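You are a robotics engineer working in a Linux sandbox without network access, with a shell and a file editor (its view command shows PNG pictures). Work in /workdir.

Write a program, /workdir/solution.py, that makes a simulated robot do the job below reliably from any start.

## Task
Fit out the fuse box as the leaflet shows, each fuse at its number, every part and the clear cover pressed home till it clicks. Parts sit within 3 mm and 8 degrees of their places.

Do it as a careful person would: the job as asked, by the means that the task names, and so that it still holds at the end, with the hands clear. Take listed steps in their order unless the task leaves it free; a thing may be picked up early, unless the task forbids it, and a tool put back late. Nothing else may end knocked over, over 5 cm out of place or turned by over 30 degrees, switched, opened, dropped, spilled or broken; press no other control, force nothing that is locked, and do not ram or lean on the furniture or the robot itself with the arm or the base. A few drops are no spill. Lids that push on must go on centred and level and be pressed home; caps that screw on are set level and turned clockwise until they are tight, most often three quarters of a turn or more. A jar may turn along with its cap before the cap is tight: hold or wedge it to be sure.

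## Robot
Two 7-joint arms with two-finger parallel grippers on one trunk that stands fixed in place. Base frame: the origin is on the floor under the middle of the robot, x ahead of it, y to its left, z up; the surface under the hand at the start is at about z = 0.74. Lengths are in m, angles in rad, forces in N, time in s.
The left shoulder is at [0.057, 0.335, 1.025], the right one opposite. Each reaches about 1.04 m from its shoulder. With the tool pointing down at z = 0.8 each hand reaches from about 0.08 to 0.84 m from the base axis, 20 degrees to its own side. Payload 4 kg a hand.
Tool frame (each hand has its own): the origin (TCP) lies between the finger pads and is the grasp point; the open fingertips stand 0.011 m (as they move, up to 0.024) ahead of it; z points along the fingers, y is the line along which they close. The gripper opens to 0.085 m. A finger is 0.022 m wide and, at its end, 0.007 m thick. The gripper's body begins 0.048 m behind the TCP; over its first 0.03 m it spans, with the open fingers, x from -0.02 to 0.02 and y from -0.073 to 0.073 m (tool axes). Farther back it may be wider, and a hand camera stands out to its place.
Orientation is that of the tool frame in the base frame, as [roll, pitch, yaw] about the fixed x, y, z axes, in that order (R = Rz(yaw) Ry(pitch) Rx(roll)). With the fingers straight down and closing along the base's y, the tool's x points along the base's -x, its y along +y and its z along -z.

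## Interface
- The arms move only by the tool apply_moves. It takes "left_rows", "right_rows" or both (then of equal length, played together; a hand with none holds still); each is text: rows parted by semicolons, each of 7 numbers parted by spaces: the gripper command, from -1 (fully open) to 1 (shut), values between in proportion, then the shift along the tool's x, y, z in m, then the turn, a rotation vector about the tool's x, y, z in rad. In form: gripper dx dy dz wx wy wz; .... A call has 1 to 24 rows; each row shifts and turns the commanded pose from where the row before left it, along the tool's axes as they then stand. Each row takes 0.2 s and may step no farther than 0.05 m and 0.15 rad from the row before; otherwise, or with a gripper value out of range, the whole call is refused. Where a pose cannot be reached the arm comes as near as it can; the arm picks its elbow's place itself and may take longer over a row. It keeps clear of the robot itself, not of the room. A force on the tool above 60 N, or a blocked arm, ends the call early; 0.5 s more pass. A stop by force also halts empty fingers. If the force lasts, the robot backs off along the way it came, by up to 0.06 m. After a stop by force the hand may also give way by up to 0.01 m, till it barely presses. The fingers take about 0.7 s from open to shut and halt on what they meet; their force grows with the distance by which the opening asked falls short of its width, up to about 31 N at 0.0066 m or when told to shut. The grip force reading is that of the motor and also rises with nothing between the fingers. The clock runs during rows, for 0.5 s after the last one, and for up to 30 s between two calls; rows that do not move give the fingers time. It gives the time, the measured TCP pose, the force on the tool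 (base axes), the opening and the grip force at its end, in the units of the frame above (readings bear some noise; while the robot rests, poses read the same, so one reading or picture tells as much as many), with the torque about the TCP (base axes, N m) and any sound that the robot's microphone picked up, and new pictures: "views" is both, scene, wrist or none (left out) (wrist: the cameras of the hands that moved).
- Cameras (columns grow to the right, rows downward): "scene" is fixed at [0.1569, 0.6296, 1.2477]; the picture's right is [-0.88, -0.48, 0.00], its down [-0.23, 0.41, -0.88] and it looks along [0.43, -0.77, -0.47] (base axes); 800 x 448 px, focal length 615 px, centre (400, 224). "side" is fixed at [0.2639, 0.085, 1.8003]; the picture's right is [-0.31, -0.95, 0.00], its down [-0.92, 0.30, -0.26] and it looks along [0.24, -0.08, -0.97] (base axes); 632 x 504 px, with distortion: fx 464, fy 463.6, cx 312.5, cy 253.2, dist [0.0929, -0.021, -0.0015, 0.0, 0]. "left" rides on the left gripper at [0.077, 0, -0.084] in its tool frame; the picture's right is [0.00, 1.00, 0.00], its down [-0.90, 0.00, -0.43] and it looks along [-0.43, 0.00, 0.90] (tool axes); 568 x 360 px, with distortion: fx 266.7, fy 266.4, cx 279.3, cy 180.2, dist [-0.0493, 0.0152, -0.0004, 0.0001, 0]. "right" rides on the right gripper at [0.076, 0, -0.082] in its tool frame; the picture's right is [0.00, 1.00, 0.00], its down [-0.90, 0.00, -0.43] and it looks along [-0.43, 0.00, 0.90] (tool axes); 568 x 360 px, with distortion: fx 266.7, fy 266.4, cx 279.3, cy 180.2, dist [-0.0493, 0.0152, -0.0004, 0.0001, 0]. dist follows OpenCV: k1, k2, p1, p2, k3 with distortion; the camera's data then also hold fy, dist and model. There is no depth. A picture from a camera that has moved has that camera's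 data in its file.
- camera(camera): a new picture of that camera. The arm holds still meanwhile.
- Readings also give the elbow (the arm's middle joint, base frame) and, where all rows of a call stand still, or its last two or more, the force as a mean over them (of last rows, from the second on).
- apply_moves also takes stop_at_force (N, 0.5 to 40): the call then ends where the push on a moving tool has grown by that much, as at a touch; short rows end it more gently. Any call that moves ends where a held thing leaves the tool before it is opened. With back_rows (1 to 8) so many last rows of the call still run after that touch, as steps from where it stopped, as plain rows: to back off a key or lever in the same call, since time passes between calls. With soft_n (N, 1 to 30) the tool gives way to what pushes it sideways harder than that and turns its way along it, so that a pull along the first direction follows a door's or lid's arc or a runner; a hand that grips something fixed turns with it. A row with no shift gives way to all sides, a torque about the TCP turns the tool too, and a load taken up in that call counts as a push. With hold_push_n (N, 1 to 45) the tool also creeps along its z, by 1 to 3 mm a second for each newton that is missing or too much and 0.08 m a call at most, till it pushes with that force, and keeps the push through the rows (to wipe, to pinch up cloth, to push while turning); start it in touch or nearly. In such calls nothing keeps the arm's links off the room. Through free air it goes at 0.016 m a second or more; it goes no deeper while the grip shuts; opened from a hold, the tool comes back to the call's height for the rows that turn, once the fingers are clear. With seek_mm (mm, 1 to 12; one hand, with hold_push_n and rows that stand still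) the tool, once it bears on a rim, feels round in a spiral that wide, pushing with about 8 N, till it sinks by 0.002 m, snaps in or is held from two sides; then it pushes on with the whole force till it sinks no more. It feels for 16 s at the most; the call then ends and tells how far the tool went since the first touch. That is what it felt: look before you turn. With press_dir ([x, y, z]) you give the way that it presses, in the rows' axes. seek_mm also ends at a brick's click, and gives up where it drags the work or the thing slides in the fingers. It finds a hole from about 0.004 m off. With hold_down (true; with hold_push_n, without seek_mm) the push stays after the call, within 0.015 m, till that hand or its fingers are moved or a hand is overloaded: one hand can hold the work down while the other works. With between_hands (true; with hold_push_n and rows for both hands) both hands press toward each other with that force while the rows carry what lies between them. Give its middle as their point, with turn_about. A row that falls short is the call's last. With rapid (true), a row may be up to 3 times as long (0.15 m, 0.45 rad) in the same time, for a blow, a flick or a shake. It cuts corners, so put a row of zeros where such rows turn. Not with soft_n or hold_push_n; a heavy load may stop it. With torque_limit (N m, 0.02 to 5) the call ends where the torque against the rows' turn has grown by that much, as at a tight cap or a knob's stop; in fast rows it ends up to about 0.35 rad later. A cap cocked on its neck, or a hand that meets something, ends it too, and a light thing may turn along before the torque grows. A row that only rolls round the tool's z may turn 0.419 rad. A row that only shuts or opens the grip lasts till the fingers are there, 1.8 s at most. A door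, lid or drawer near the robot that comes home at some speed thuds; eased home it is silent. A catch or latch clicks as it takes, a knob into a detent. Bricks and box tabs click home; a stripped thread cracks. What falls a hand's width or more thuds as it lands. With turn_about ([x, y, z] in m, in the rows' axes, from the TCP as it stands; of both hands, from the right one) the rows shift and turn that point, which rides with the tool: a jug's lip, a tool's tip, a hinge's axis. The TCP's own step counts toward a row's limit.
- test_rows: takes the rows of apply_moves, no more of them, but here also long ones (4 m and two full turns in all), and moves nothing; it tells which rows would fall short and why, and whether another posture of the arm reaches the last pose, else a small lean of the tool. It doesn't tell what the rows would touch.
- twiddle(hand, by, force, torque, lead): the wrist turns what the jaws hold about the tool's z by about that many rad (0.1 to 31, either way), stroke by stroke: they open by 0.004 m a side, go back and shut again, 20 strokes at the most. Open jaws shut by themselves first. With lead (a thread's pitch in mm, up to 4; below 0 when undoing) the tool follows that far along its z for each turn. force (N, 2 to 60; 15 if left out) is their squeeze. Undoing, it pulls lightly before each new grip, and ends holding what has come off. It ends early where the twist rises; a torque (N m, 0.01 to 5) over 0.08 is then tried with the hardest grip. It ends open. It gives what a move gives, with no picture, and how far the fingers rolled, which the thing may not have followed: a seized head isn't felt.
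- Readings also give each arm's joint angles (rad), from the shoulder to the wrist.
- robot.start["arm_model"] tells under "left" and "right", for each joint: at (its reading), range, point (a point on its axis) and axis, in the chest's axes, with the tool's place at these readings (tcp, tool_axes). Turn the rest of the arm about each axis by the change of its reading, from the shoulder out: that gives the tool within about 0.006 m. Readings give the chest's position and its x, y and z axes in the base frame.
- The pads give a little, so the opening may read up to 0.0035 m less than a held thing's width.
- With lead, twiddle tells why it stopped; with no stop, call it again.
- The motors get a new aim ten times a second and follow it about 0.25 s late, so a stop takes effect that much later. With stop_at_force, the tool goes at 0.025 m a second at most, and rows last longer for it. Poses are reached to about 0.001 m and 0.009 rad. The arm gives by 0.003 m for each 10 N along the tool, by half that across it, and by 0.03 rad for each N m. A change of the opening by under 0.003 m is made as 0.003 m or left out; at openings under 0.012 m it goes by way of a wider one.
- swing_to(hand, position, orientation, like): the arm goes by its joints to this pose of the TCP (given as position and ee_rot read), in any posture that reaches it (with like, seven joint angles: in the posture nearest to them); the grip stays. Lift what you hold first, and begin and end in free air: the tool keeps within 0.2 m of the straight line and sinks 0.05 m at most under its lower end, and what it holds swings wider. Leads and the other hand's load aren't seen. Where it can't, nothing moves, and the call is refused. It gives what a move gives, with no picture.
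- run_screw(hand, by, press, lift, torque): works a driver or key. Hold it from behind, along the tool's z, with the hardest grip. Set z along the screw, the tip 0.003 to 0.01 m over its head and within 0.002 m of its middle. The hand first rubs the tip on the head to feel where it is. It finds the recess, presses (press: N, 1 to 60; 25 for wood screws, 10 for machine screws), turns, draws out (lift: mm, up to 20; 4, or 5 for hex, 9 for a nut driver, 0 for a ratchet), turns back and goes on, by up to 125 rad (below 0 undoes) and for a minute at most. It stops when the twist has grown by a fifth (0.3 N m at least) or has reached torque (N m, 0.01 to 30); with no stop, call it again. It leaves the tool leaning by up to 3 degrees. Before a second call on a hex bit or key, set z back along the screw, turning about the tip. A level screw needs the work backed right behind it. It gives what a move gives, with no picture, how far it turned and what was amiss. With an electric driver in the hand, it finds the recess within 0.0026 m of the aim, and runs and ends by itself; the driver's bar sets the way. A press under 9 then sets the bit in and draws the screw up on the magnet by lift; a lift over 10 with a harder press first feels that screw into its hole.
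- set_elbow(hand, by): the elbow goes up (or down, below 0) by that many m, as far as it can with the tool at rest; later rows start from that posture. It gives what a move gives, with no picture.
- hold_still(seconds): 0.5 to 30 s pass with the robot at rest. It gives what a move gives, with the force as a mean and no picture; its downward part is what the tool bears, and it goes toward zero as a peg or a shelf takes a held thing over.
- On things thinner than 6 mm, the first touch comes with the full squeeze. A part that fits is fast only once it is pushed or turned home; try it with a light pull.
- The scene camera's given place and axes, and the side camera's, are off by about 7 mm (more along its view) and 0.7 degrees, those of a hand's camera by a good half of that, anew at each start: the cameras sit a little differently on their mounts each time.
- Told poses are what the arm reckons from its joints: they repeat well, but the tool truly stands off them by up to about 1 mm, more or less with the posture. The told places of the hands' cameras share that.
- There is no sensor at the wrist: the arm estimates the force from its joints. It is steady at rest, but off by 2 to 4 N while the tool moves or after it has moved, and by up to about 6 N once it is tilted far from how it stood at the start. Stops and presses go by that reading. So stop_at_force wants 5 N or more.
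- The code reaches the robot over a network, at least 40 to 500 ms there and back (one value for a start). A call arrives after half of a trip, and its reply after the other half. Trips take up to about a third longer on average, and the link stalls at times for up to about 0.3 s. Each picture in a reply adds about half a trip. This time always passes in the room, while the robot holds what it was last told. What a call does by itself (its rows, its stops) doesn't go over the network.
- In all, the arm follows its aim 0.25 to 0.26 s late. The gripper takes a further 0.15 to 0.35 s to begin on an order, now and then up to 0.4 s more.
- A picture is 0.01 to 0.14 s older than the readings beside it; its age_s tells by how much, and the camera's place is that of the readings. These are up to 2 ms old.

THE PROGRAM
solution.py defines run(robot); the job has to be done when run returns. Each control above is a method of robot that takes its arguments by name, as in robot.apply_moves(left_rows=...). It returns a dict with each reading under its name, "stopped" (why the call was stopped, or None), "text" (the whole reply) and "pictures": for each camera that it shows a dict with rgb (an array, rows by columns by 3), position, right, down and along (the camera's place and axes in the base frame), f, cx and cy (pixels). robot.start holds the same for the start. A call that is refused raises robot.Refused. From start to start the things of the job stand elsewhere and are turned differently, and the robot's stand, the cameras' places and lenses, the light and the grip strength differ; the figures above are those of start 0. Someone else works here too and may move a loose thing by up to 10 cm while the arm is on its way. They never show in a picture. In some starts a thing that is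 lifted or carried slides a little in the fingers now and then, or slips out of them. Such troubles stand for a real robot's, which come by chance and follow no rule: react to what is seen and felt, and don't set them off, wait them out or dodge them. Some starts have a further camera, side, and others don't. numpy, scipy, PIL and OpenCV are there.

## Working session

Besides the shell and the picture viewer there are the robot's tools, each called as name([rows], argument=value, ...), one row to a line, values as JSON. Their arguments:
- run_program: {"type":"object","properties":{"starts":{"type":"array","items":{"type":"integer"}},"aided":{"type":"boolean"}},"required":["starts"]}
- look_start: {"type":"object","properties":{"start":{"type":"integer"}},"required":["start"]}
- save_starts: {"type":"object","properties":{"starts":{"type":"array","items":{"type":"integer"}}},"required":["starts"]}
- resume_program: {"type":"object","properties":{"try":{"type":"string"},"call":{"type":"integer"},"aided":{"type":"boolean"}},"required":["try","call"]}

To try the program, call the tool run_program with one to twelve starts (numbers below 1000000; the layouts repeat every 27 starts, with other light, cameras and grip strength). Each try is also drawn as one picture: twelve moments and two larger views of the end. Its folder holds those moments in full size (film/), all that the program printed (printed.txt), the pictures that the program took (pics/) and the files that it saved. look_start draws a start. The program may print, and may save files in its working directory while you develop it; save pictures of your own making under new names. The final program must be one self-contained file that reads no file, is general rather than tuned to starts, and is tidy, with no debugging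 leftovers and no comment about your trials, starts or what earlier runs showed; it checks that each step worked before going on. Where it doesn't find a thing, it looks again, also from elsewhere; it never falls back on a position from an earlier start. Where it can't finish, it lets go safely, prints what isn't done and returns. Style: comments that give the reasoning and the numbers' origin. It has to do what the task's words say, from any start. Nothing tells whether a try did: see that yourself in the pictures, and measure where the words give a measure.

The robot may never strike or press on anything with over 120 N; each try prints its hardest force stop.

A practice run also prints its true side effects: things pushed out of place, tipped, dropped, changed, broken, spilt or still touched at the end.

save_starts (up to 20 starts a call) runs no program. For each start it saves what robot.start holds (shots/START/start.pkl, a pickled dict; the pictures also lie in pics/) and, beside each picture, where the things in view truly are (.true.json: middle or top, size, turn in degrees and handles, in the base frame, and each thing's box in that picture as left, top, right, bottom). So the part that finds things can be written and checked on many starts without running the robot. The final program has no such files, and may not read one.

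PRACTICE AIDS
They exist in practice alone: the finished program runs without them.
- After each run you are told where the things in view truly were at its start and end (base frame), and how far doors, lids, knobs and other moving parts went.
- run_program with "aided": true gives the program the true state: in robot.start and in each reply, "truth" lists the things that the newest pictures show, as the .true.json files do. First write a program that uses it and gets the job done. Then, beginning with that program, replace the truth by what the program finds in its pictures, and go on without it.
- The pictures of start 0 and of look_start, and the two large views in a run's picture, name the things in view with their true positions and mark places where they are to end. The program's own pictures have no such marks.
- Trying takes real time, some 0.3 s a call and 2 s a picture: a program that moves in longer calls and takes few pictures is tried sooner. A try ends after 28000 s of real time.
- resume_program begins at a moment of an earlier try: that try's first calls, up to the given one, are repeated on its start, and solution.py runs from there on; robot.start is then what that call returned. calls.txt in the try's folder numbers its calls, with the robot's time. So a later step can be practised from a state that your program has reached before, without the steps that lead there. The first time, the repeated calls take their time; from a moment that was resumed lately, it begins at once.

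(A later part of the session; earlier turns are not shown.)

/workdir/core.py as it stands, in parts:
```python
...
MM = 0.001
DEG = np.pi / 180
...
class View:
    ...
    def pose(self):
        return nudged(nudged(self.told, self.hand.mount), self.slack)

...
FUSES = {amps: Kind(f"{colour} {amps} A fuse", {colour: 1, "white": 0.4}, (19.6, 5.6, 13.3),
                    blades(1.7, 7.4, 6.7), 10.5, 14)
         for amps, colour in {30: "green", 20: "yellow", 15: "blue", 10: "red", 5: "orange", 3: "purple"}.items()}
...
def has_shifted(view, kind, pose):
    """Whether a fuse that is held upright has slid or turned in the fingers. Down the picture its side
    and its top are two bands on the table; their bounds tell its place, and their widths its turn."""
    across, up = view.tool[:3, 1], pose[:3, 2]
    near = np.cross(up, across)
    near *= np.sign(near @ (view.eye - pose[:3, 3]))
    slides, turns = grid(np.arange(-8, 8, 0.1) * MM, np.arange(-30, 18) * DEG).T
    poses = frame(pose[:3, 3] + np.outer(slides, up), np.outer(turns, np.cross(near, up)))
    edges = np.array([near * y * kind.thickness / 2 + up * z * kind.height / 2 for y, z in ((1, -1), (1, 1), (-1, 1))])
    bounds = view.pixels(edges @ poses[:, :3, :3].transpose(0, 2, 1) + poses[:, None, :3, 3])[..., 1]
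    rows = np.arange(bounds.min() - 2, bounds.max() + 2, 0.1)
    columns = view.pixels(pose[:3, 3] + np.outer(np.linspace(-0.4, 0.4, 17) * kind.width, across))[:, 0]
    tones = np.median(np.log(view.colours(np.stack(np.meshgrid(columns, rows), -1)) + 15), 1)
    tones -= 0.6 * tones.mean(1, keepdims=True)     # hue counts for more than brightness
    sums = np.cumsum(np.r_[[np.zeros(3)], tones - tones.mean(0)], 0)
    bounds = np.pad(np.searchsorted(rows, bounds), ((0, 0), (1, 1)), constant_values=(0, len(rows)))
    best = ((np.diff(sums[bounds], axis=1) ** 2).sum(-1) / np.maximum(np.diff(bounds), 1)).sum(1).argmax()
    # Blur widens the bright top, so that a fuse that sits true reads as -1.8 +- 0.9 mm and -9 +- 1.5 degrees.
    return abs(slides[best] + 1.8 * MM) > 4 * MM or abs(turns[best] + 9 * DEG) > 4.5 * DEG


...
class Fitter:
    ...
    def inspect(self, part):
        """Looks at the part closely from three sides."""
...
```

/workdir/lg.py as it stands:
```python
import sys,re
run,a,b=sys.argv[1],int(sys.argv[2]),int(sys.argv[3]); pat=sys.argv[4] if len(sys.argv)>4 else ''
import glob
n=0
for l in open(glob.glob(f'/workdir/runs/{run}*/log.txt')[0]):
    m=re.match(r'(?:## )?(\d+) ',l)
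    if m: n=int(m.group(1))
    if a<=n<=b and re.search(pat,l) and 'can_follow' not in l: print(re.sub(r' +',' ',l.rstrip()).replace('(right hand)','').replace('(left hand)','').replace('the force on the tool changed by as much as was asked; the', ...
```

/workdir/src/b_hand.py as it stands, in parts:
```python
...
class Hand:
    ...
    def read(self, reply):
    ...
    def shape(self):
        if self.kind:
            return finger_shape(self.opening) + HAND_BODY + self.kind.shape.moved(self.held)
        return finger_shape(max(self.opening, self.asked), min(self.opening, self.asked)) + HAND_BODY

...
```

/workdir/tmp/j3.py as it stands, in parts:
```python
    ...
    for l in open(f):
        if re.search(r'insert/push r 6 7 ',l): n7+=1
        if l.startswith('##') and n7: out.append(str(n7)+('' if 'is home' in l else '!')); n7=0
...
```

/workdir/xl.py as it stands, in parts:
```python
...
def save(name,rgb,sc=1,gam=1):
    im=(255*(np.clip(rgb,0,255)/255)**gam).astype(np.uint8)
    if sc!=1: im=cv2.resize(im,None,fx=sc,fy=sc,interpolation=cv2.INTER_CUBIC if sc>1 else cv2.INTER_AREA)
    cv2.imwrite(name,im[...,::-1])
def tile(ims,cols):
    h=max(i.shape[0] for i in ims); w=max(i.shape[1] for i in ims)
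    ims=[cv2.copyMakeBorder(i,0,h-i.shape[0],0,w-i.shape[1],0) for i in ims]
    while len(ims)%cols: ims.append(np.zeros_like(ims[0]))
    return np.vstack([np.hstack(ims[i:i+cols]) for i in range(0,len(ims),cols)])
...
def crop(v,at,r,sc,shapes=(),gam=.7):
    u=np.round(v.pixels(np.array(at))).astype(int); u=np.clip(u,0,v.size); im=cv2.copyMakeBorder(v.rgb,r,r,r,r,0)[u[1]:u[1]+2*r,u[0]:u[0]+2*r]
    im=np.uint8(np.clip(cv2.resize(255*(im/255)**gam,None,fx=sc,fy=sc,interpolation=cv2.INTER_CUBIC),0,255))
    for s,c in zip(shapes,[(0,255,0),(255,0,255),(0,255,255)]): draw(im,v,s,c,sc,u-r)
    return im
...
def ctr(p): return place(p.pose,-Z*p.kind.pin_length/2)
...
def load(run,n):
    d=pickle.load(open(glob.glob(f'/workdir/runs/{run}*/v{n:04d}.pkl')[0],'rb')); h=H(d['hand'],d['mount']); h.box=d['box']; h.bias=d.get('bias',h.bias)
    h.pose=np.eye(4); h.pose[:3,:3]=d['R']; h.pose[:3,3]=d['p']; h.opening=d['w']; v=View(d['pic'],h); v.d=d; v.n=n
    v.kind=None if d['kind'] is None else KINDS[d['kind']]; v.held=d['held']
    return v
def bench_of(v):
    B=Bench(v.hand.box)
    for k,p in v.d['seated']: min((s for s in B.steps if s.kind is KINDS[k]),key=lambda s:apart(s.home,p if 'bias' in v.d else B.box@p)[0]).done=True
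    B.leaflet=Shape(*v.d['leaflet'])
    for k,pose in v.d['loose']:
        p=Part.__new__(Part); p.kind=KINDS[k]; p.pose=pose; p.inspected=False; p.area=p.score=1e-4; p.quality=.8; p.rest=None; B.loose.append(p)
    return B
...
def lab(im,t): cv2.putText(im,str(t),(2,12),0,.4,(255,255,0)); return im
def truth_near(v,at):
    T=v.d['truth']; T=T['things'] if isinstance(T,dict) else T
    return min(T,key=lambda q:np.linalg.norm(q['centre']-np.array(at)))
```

View /workdir/tmp/a.png

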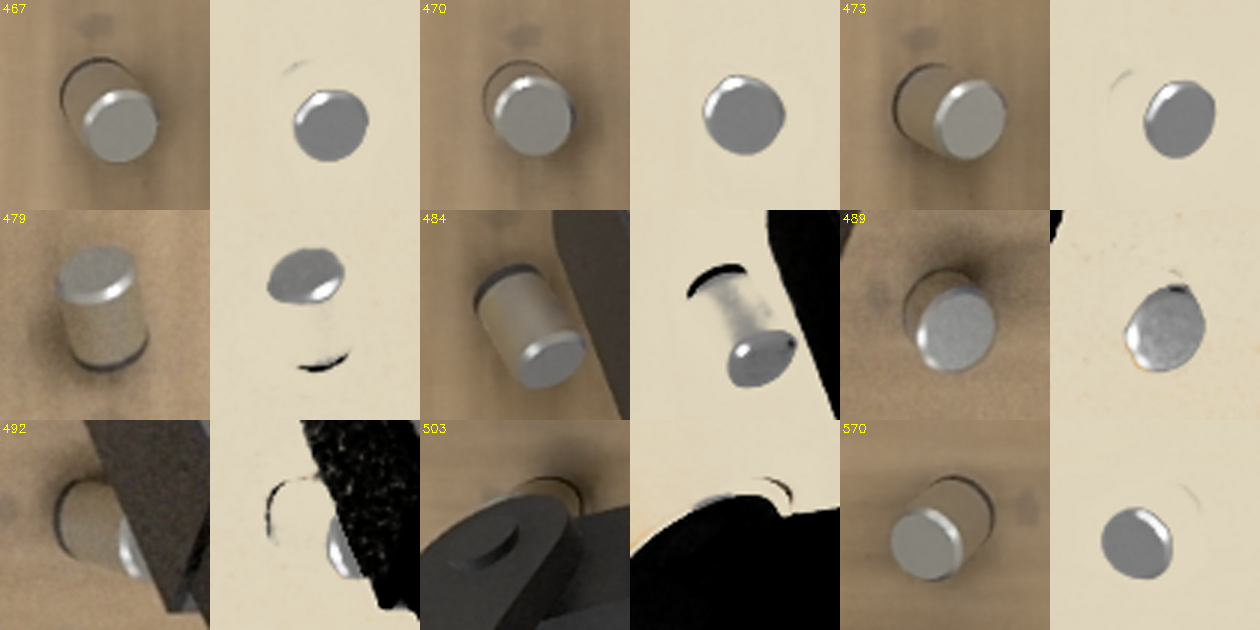

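```bash
cd /workdir; sed -n 700,720p runs/048_start1585/log.txt | cut -c1-150; sed -n 1283,1289p runs/048_start1585/log.txt | cut -c1-150; python lg.py 048_start1585 1445 1462 | cut -c1-150
```

```text
784 1377s put_in/locate/survey_view r 1 [374.1 200.6 935.5] w85.1 F [ 0.  1. -1.]   [ 0.7  1.1 -0.8  0.6  0.4  1.8  2. ] el 1.21
785 put_in/locate/survey_view look 
787 1382s put_in/locate/survey_view/park r 16 [ 413.8 -247.7  968.6] w85.1 F [ 1. -0. -1.]   [-0.   0.3 -0.3  1.8  0.1  1.2  0.6] el 1.42
788 1384s put_in/locate/survey_view/park r 9 [ 434.8 -499.7  987.2] w85.1 F [ 0.  1. -1.]   [-0.4  0.3  0.1  1.7 -0.   1.1  0. ] el 1.43
790 1389s put_in/locate/survey_view l 11 [518.1   1.8 915.6] w84.7 F [ 2. -1.  2.]   [ 0.8  0.5 -0.2  1.9  1.3  0.7 -1.9] el 1.39
791 put_in/locate/survey_view look 
   new flasher [436.9  77.4 753.4] flat head 84 cant 1 q 0.86 cr 0 roll -17
793 1393s put_in/locate/inspect/park l 11 [437.  502.  987.7] w84.7 F [ 1. -1.  1.]   [-0.7  0.3 -0.4  1.7  0.1  1.2 -0.1] el 1.42
795 1398s put_in/locate/inspect r 16 [ 424.8 -130.4  884.5] w85.1 F [-0.  0. -1.]   [ 0.2  0.4 -0.5  1.9  0.4  0.7  0.9] el 1.41
796 1400s put_in/locate/inspect r 9 [422.7  77.5 831.9] w85.1 F [ 2.  0. -0.]   [ 0.5  0.8 -0.7  1.6  0.8  0.9  1.6] el 1.31
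797 put_in/locate/inspect look 
799 1405s put_in/locate/inspect r 16 [430.3  70.1 832.6] w85.1 F [ 1.  0. -1.]   [ 0.7  0.7 -0.2  1.6  0.2  0.7 -0.1] el 1.34
800 1409s put_in/locate/inspect r 16 [436.8  63.  830.8] w85.1 F [ 0. -1.  0.]   [ 0.9  0.7  0.3  1.6 -0.5  0.8 -1.8] el 1.34
801 1410s put_in/locate/inspect r 1 [436.   62.5 831.8] w85.1 F [ 1.  0. -1.]   [ 0.9  0.7  0.4  1.6 -0.5  0.8 -1.9] el 1.34
802 put_in/locate/inspect look 
804 1414s put_in/locate/inspect r 16 [436.7  84.1 831.1] w85.1 F [ 1. -0. -1.]   [ 0.8  0.8 -0.1  1.3  0.1  1.1 -0.2] el 1.31
805 1416s put_in/locate/inspect r 6 [437.4  91.4 831.6] w85.1 F [ 1.  1. -2.]   [ 0.8  0.9 -0.3  1.2  0.3  1.2  0.5] el 1.28
806 put_in/locate/inspect look 
   inspected flasher -> None
808 1430s put_in/locate/survey_view/park r 14 [ 435.4 -500.1  987.3] w85.1 F [ 2.  0. -0.]   [-0.2  0.3  0.3  1.7 -0.1  1.2  0.1] el 1.43
810 1434s put_in/locate/survey_view l 14 [599.  231.6 930.2] w84.7 F [2. 3. 1.]   [-0.5  0.9 -1.   1.4  0.3  1.1  1.3] el 1.30
1511 2598s put_in/fetch/lay_down/touch_down r 6 6 [417.5 152.7 764.4] w18.5 F [0. 1. 1.]  in row 6 (right hand): the force on the tool changed by as m
1512 2600s put_in/fetch/lay_down/let_go r 1 [417.4 152.8 764.4] w26.3 F [0. 1. 1.]   
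1513 2601s put_in/fetch/lay_down/let_go/rise r 3 [417.9 151.6 820.1] w26.3 F [ 2. -1. -0.]   
1514 put_in/fetch/lay_down look 
   new flasher [476.4 111.9 753.4] flat head 74 cant 1 q 0.89 cr 0 roll 70
   new diode [417.1 151.9 744.7] flat head -15 cant 0 q 0.92 cr 0
   grips right 16 0.6 axis 0 off 0 lean 0 tilt 0 open 30 tiplow 740.4 aside 0 0.1s
1445 2484s put_in/locate/inspect r 6 [397.2 136. 829.6] w85.1 F [ 1. 0. -1.] [ 1.2 0.8 0.6 1.5 -0.7 0.9 -2. ] el 1.31
1446 put_in/locate/inspect look
1448 2489s put_in/locate/inspect r 16 [389.6 143.6 829.9] w85.1 F [ 1. -1. 0.] [ 1. 0.8 0.1 1.5 -0.1 0.8 -0.2] el 1.33
1449 2493s put_in/locate/inspect r 16 [383.2 149.8 828.2] w85.1 F [1. 0. 0.] [ 0.8 0.8 -0.4 1.4 0.6 0.9 1.6] el 1.31
1450 2494s put_in/locate/inspect r 1 [381.5 151. 829.9] w85.1 F [1. 1. 0.] [ 0.8 0.8 -0.4 1.4 0.6 1. 1.7] el 1.31
1451 put_in/locate/inspect look
 inspected igniter -> igniter [397. 150.7 751.4] flat head -16 cant 0 q 0.88 cr 0
1453 2502s put_in/pick/appr r 15 [380.5 91. 786.7] w65.1 F [ 1. -2. 1.] [ 0.2 1.1 -0.5 2.3 0.5 -1. 0.5] el 1.22
1454 2503s put_in/pick/approach r 1 [380.6 90.9 786.2] w65.1 F [ 0. -2. 1.]
1455 put_in/pick/approach look
 track True igniter [396.9 149.8 751.4] flat head -16 cant 0 q 0.88 cr 0 moved [-0.1 -1. 0. ] 0.0
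 chosen axis 0 off 0 lean 60 tilt -0 open 65 tiplow 740.8 aside 1 at [393. 135.8 759.2]
1456 2505s put_in/pick r 2 [394.3 135.3 773.1] w66.2 F [-0. -8. 14.]
1457 2506s put_in/pick/touch_down r 10 6 [394.7 136. 772.4] w65.1 F [-0. -2. 2.] in row 4 : TOUCH
1458 2508s put_in/pick/touch_down r 10 6 [394.9 135.9 772.1] w65.1 F [ 0. -3. 3.] in row 3 : TOUCH
1459 2509s put_in/pick/touch_down r 10 6 [395. 135.9 772.1] w65.1 F [ 1. -1. 2.] in row 4 : TOUCH
## 1459 t=2509 cpu=276 real=3215 igniter: the fingers met something on the way down
1460 2511s rise r 2 [395.6 135.3 812. ] w65.1 F [ 1. -2. 2.]
1462 2514s park/park r 14 [ 436.1 -498.7 987.7] w65.1 F [ 1. -0. -1.] [-1.1 0.5 -0.9 1.7 0.4 1.2 -0.4] el 1.40
```

```bash
cd /workdir; cat > tmp/f2.py <<'E'
from xl import *
run='048_start1588'
ims=[]
for n in (573,577,580,585,596):
    v=load(run,n); B=bench_of(v); p=[q for q in B.loose if q.kind is FUSES[30]][0]
    t=truth_near(v,p.middle); print(n,t['name'],np.array(t['centre'])*1e3,t['yaw'],t['tilt'],ctr(p)*1e3,p.pose[:3,:3].round(2).tolist())
    ims.append(lab(crop(v,p.middle,45,3,[p.shape()] if n>580 else []),n))
v=load(run,537); ims.append(lab(crop(v,(v.tool@v.held)[:3,3],45,3),537))
save('tmp/a.png',tile(ims,3))
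E
python tmp/f2.py; python lg.py 048_start1588 500 538 | cut -c1-170
```

```text
573 green thirty amp fuse [568.  88. 755.] -144.0 88 [568.61  87.71 752.56] [[0.58, 0.0, -0.81], [-0.81, 0.0, -0.58], [0.0, 1.0, 0.0]]
577 green thirty amp fuse [568.  88. 755.] -144.0 88 [568.61  87.71 752.56] [[0.58, 0.0, -0.81], [-0.81, 0.0, -0.58], [0.0, 1.0, 0.0]]
580 green thirty amp fuse [568.  88. 755.] -144.0 88 [568.61  87.71 752.56] [[0.58, 0.0, -0.81], [-0.81, 0.0, -0.58], [0.0, 1.0, 0.0]]
585 green thirty amp fuse [568.  88. 755.] -144.0 88 [567.66  87.31 754.23] [[0.57, -0.03, -0.82], [-0.8, 0.17, -0.57], [0.16, 0.98, 0.08]]
596 black relay [615.  38. 781.] -90.0 0 [567.77  87.58 754.23] [[0.57, -0.03, -0.82], [-0.8, 0.17, -0.57], [0.16, 0.98, 0.08]]
500 797s put_in/fetch/appr/park r 9 [ 433.7 -501.3 985.6] w0.0 F [-0. 0. -1.] [-1.2 0.7 -1.3 1.7 0.7 1.3 -0.6] el 1.36
501 800s put_in/fetch/appr/park/untwist r swing_to [ 416. -483.2 949.8] w0.0 F [-1. 1. -2.] [-0.8 0.5 -0.6 1.7 0.3 1.2 -0.3] el 1.40
502 802s put_in/fetch/appr/park/untwist r swing_to [ 433.9 -499.3 987.1] w0.0 F [ 0. 0. -2.] [-0.4 0.3 0. 1.7 0. 1.1 0. ] el 1.43
504 805s put_in/fetch/appr l 7 [570.1 274.4 822.4] w31.6 F [-1. -4. -1.] [-0.1 0.8 -0.4 1.6 0.4 0.9 -0.5] el 1.33
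505 806s put_in/fetch/approach l 1 [570.6 276.5 822.8] w31.6 F [-0. -3. -2.]
506 put_in/fetch/approach look
 track True green 30 A fuse [572. 277.6 742.6] flat head -173 cant 0 q 0.91 cr 0 moved [0.3 0.8 0. ] 2.1
 chosen axis 2 off 0 lean 0 tilt -0 open 32 tiplow 740.9 aside -0 at [570.9 276.3 767.2]
507 807s put_in/fetch l 1 [571.7 276.1 784. ] w31.6 F [-0. -0. -1.]
508 810s put_in/fetch/touch_down l 12 6 [570. 276.4 762.7] w31.6 F [-0. -2. 2.]
509 812s put_in/fetch/take l 1 [570.5 276.3 763.6] w19.6 F [-1. -2. 5.]
510 814s put_in/fetch/take/draw_up l 5 11 [570.3 276.1 774.3] w19.6 F [ 0. -3. 0.]
511 815s put_in/fetch/take/draw_up/rise l 2 [569.5 276.4 807.4] w19.6 F [ 2. -3. 0.]
513 819s put_in/fetch/lay_down/first_reached l 16 [478.2 198.2 843. ] w19.6 F [ 1. -2. -2.] [-0.3 0.8 -1. 1.8 0.8 1. 1. ] el 1.33
514 822s put_in/fetch/lay_down/first_reached l 11 [417. 145.7 797. ] w19.6 F [ 1. -4. 0.] [-0.2 1. -1.2 2. 1.1 1. 1.9] el 1.26
515 823s put_in/fetch/lay_down l 1 [416.7 146.7 772.8] w19.6 F [-2. -2. 0.]
516 825s put_in/fetch/lay_down/touch_down l 6 6 [416.3 145.6 763.9] w19.6 F [1. 0. 1.] in row 6 : TOUCH c
517 826s put_in/fetch/lay_down/let_go l 1 [416.5 145.6 763.9] w27.6 F [1. 0. 1.]
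518 828s put_in/fetch/lay_down/let_go/rise l 3 [416.7 145.8 818.9] w27.6 F [-0. -3. 0.]
519 put_in/fetch/lay_down look
 new green 30 A fuse [415.3 141.1 742.6] flat head -15 cant 0 q 0.95 cr 0
521 833s put_in/pick/appr/park l 16 [427.2 356.8 920.5] w27.6 F [-0. -2. 1.] [-0.8 0.5 -0.9 1.9 0.5 1. 0.7] el 1.40
522 836s put_in/pick/appr/park l 11 [431.6 502.8 989.1] w27.6 F [ 1. -2. -1.] [-0.8 0.4 -0.5 1.7 0.2 1.2 -0.2] el 1.42
523 838s put_in/pick/appr/park/untwist l swing_to [434.1 500.5 986.7] w27.6 F [-1. -2. -1.] [-0.4 0.3 0. 1.7 -0. 1.1 0. ] el 1.43
525 842s put_in/pick/appr r 16 [397.4 76.3 827. ] w32.0 F [ 0. 0. -2.] [ 0.4 0.7 -0.6 1.8 0.6 0.6 0. ] el 1.34
526 845s put_in/pick/appr r 6 [397.7 76.1 789.1] w32.0 F [ 2. 1. -2.] [ 0.2 1.1 -0.4 2.3 0.6 -0.9 0.4] el 1.23
527 846s put_in/pick/approach r 1 [397.8 75.9 788.7] w32.0 F [ 2. 1. -1.]
528 put_in/pick/approach look
 track True green 30 A fuse [415.6 140.3 742.6] flat head -14 cant 0 q 0.95 cr 0 moved [ 0.2 -0.8 0. ] 1.5
 chosen axis 0 off 0 lean 60 tilt -0 open 32 tiplow 740.2 aside -7 at [410.9 121.4 761.5]
529 847s put_in/pick r 2 [411.8 122.1 767.7] w32.0 F [ 0. 1. -2.]
530 849s put_in/pick/touch_down r 6 6 [410.1 120.8 761.5] w32.0 F [ 0. 0. -1.] in row 6 : TOUCH
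531 851s put_in/pick/take r 1 [410.3 120.8 761.9] w19.6 F [ 1. 0. -1.]
532 852s put_in/pick/take/draw_up r 5 11 [410. 121.3 772.9] w19.6 F [ 1. -0. -2.]
533 853s put_in/pick/take/draw_up/rise r 2 [409.8 121.7 807.1] w19.6 F [ 0. -0. -0.]
535 858s put_in/insert/first_reached r 16 [430.8 42.3 828.6] w19.2 F [ 0. 2. -1.] foot [-116.4 82.9 33.1] [-0. 0.8 -0.7 2. -0.4 0.1 -1. ] el 1.32
536 860s put_in/insert/first_reached r 6 [436.9 18.4 834.8] w19.2 F [-0. 0. -2.] foot [-109.9 56.1 37.1] [ 0.2 0.7 -0.4 1.9 -0.6 0.4 -1.5] el 1.36
537 put_in/insert look truth-model [-0. 2.9 -1.2] green thirty amp fuse yaw -89.0 tilt 6 | model yaw 180 tilt 0
```

View /workdir/tmp/a.png

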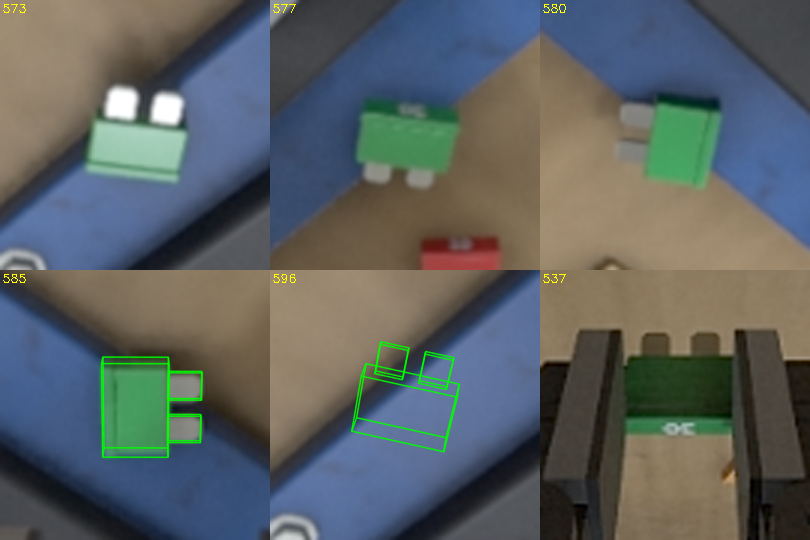

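View /workdir/runs/048_start1588/film.png

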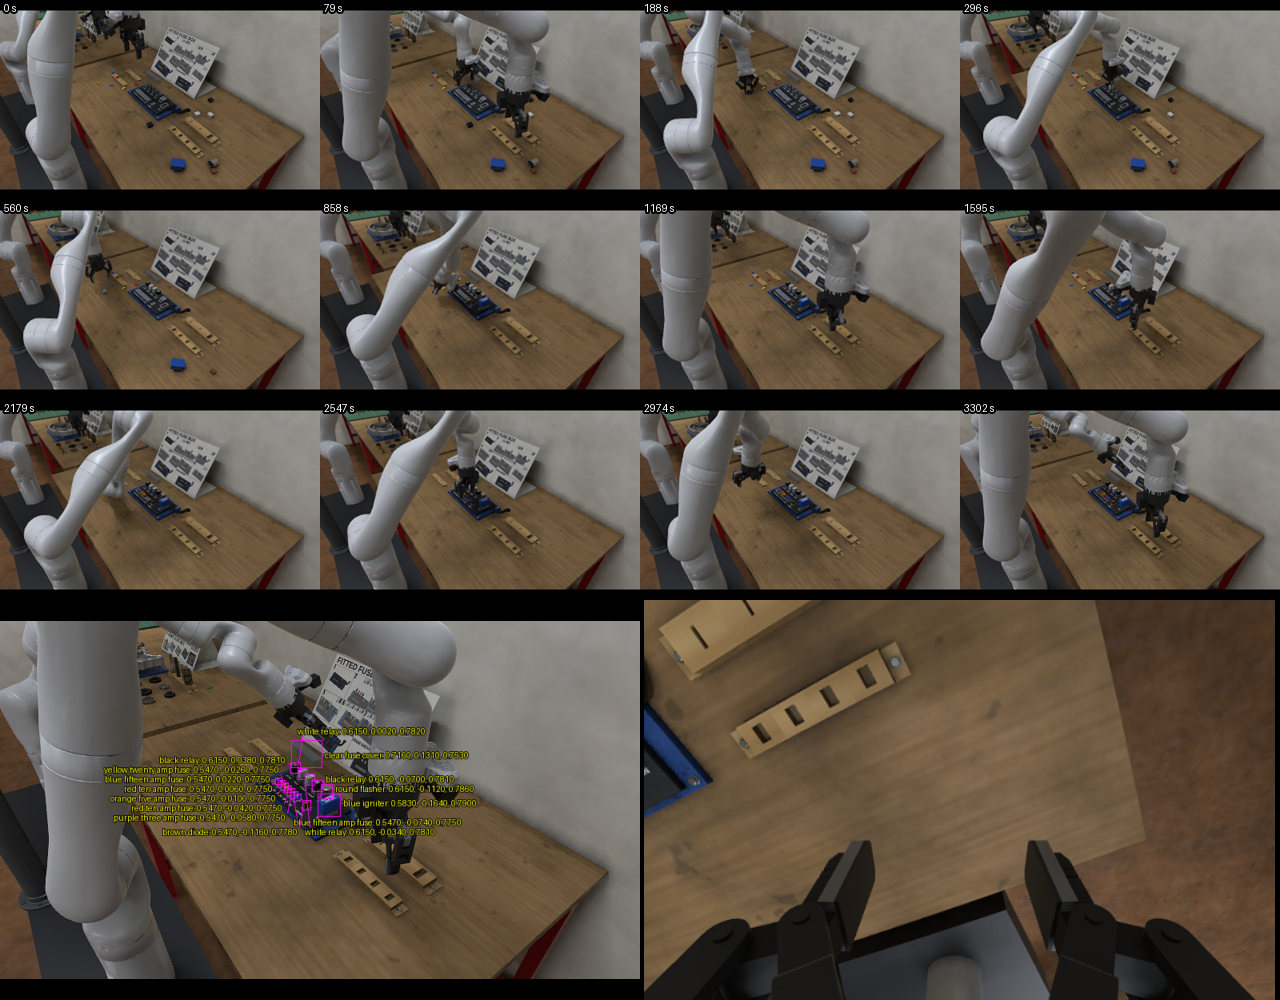

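```bash
cd /workdir; cat > tmp/hs.py <<'E'
from xl import *
import re,core,inspect
src=inspect.getsource(has_shifted).replace('return abs(slides[best] + 1.8 * MM) > 4 * MM or abs(turns[best] + 9 * DEG) > 4.5 * DEG','return slides[best]*1e3+1.8,turns[best]/DEG+9')
exec(src)
R=[]
for d in sorted(glob.glob('runs/048*')+glob.glob('runs/03[78]*')):
    L=open(d+'/log.txt').read().split('\n')
    for i,l in enumerate(L):
        if 'insert look' in l and 'truth-model' in l:
            n=int(l.split()[0]); v=load(d[5:],n)
            try: s,t=has_shifted(v,v.kind,v.tool@v.held)
            except Exception as e: continue
            m=re.search(r'truth-model \[(.*?)\].*? tilt (\d+) \| model yaw \S+ tilt (\d+)',l)
            if not m: continue
            tr=np.array(m.group(1).split(),float)
            seg=list(itertools.takewhile(lambda x:not x.startswith('##'),L[i+1:])); out=L[i+1+len(seg)]
            pushes=sum('insert/push r 6 7' in x for x in seg)
            R.append((d[5:],n,round(s,1),round(t),tr,int(m.group(2)),int(m.group(3)),round(v.d['w']*1e3,1),pushes,out.split(' ',5)[-1][-22:]))
print(len(R))
A=np.array([(r[2],r[3],*r[4],r[5],r[7]) for r in R if r[8]==1 and 'home' in r[9]]); print(len(A),A.mean(0),A.std(0),A.min(0),A.max(0))
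for r in R:
    if not(r[8]==1 and 'is home' in r[9]) or abs(r[2])>2.5 or abs(r[3])>3 or r[5]>3: print(*r)
E
python tmp/hs.py
```

```text
97
91 [-0.   -0.59 -0.09 -0.1  -0.55  1.91 19.6 ] [0.84 1.47 0.51 0.54 0.7  0.48 0.08] [-1.7 -4.  -1.5 -2.  -2.1  1.  19.5] [ 1.8  2.   1.1  1.   1.3  4.  19.8]
048_start1580 569 0.9 -4 [-1.5  0.9 -0.1] 2 0 19.6 1 blue 15 A fuse is home
048_start1581 769 -0.5 -4 [-0.4 -0.3 -0.2] 2 0 19.5 1 red 10 A fuse is home
048_start1584 974 -0.7 -2 [-1.2  1.  -1.8] 2 0 19.7 0 ped out of the fingers
048_start1588 537 -0.4 -2 [-0.   2.9 -1.2] 6 0 19.2 3 ped out of the fingers
048_start1588 1418 -0.9 -7 [ 0.2  2.4 -1.4] 7 0 19.6 0 shifted in the fingers
048_start1590 604 1.8 -2 [-0.4 -0.2  0.5] 2 0 19.6 2 red 10 A fuse is home
048_start1590 754 1.8 -2 [0.5 0.3 1.1] 2 0 19.6 2 red 10 A fuse is home
048_start1590 826 0.6 0 [ 0.1 -0.9 -0.4] 2 0 19.6 2 urple 3 A fuse is home
048_start206 831 1.4 -4 [0.3 0.3 0.4] 4 0 19.5 1 red 10 A fuse is home
```

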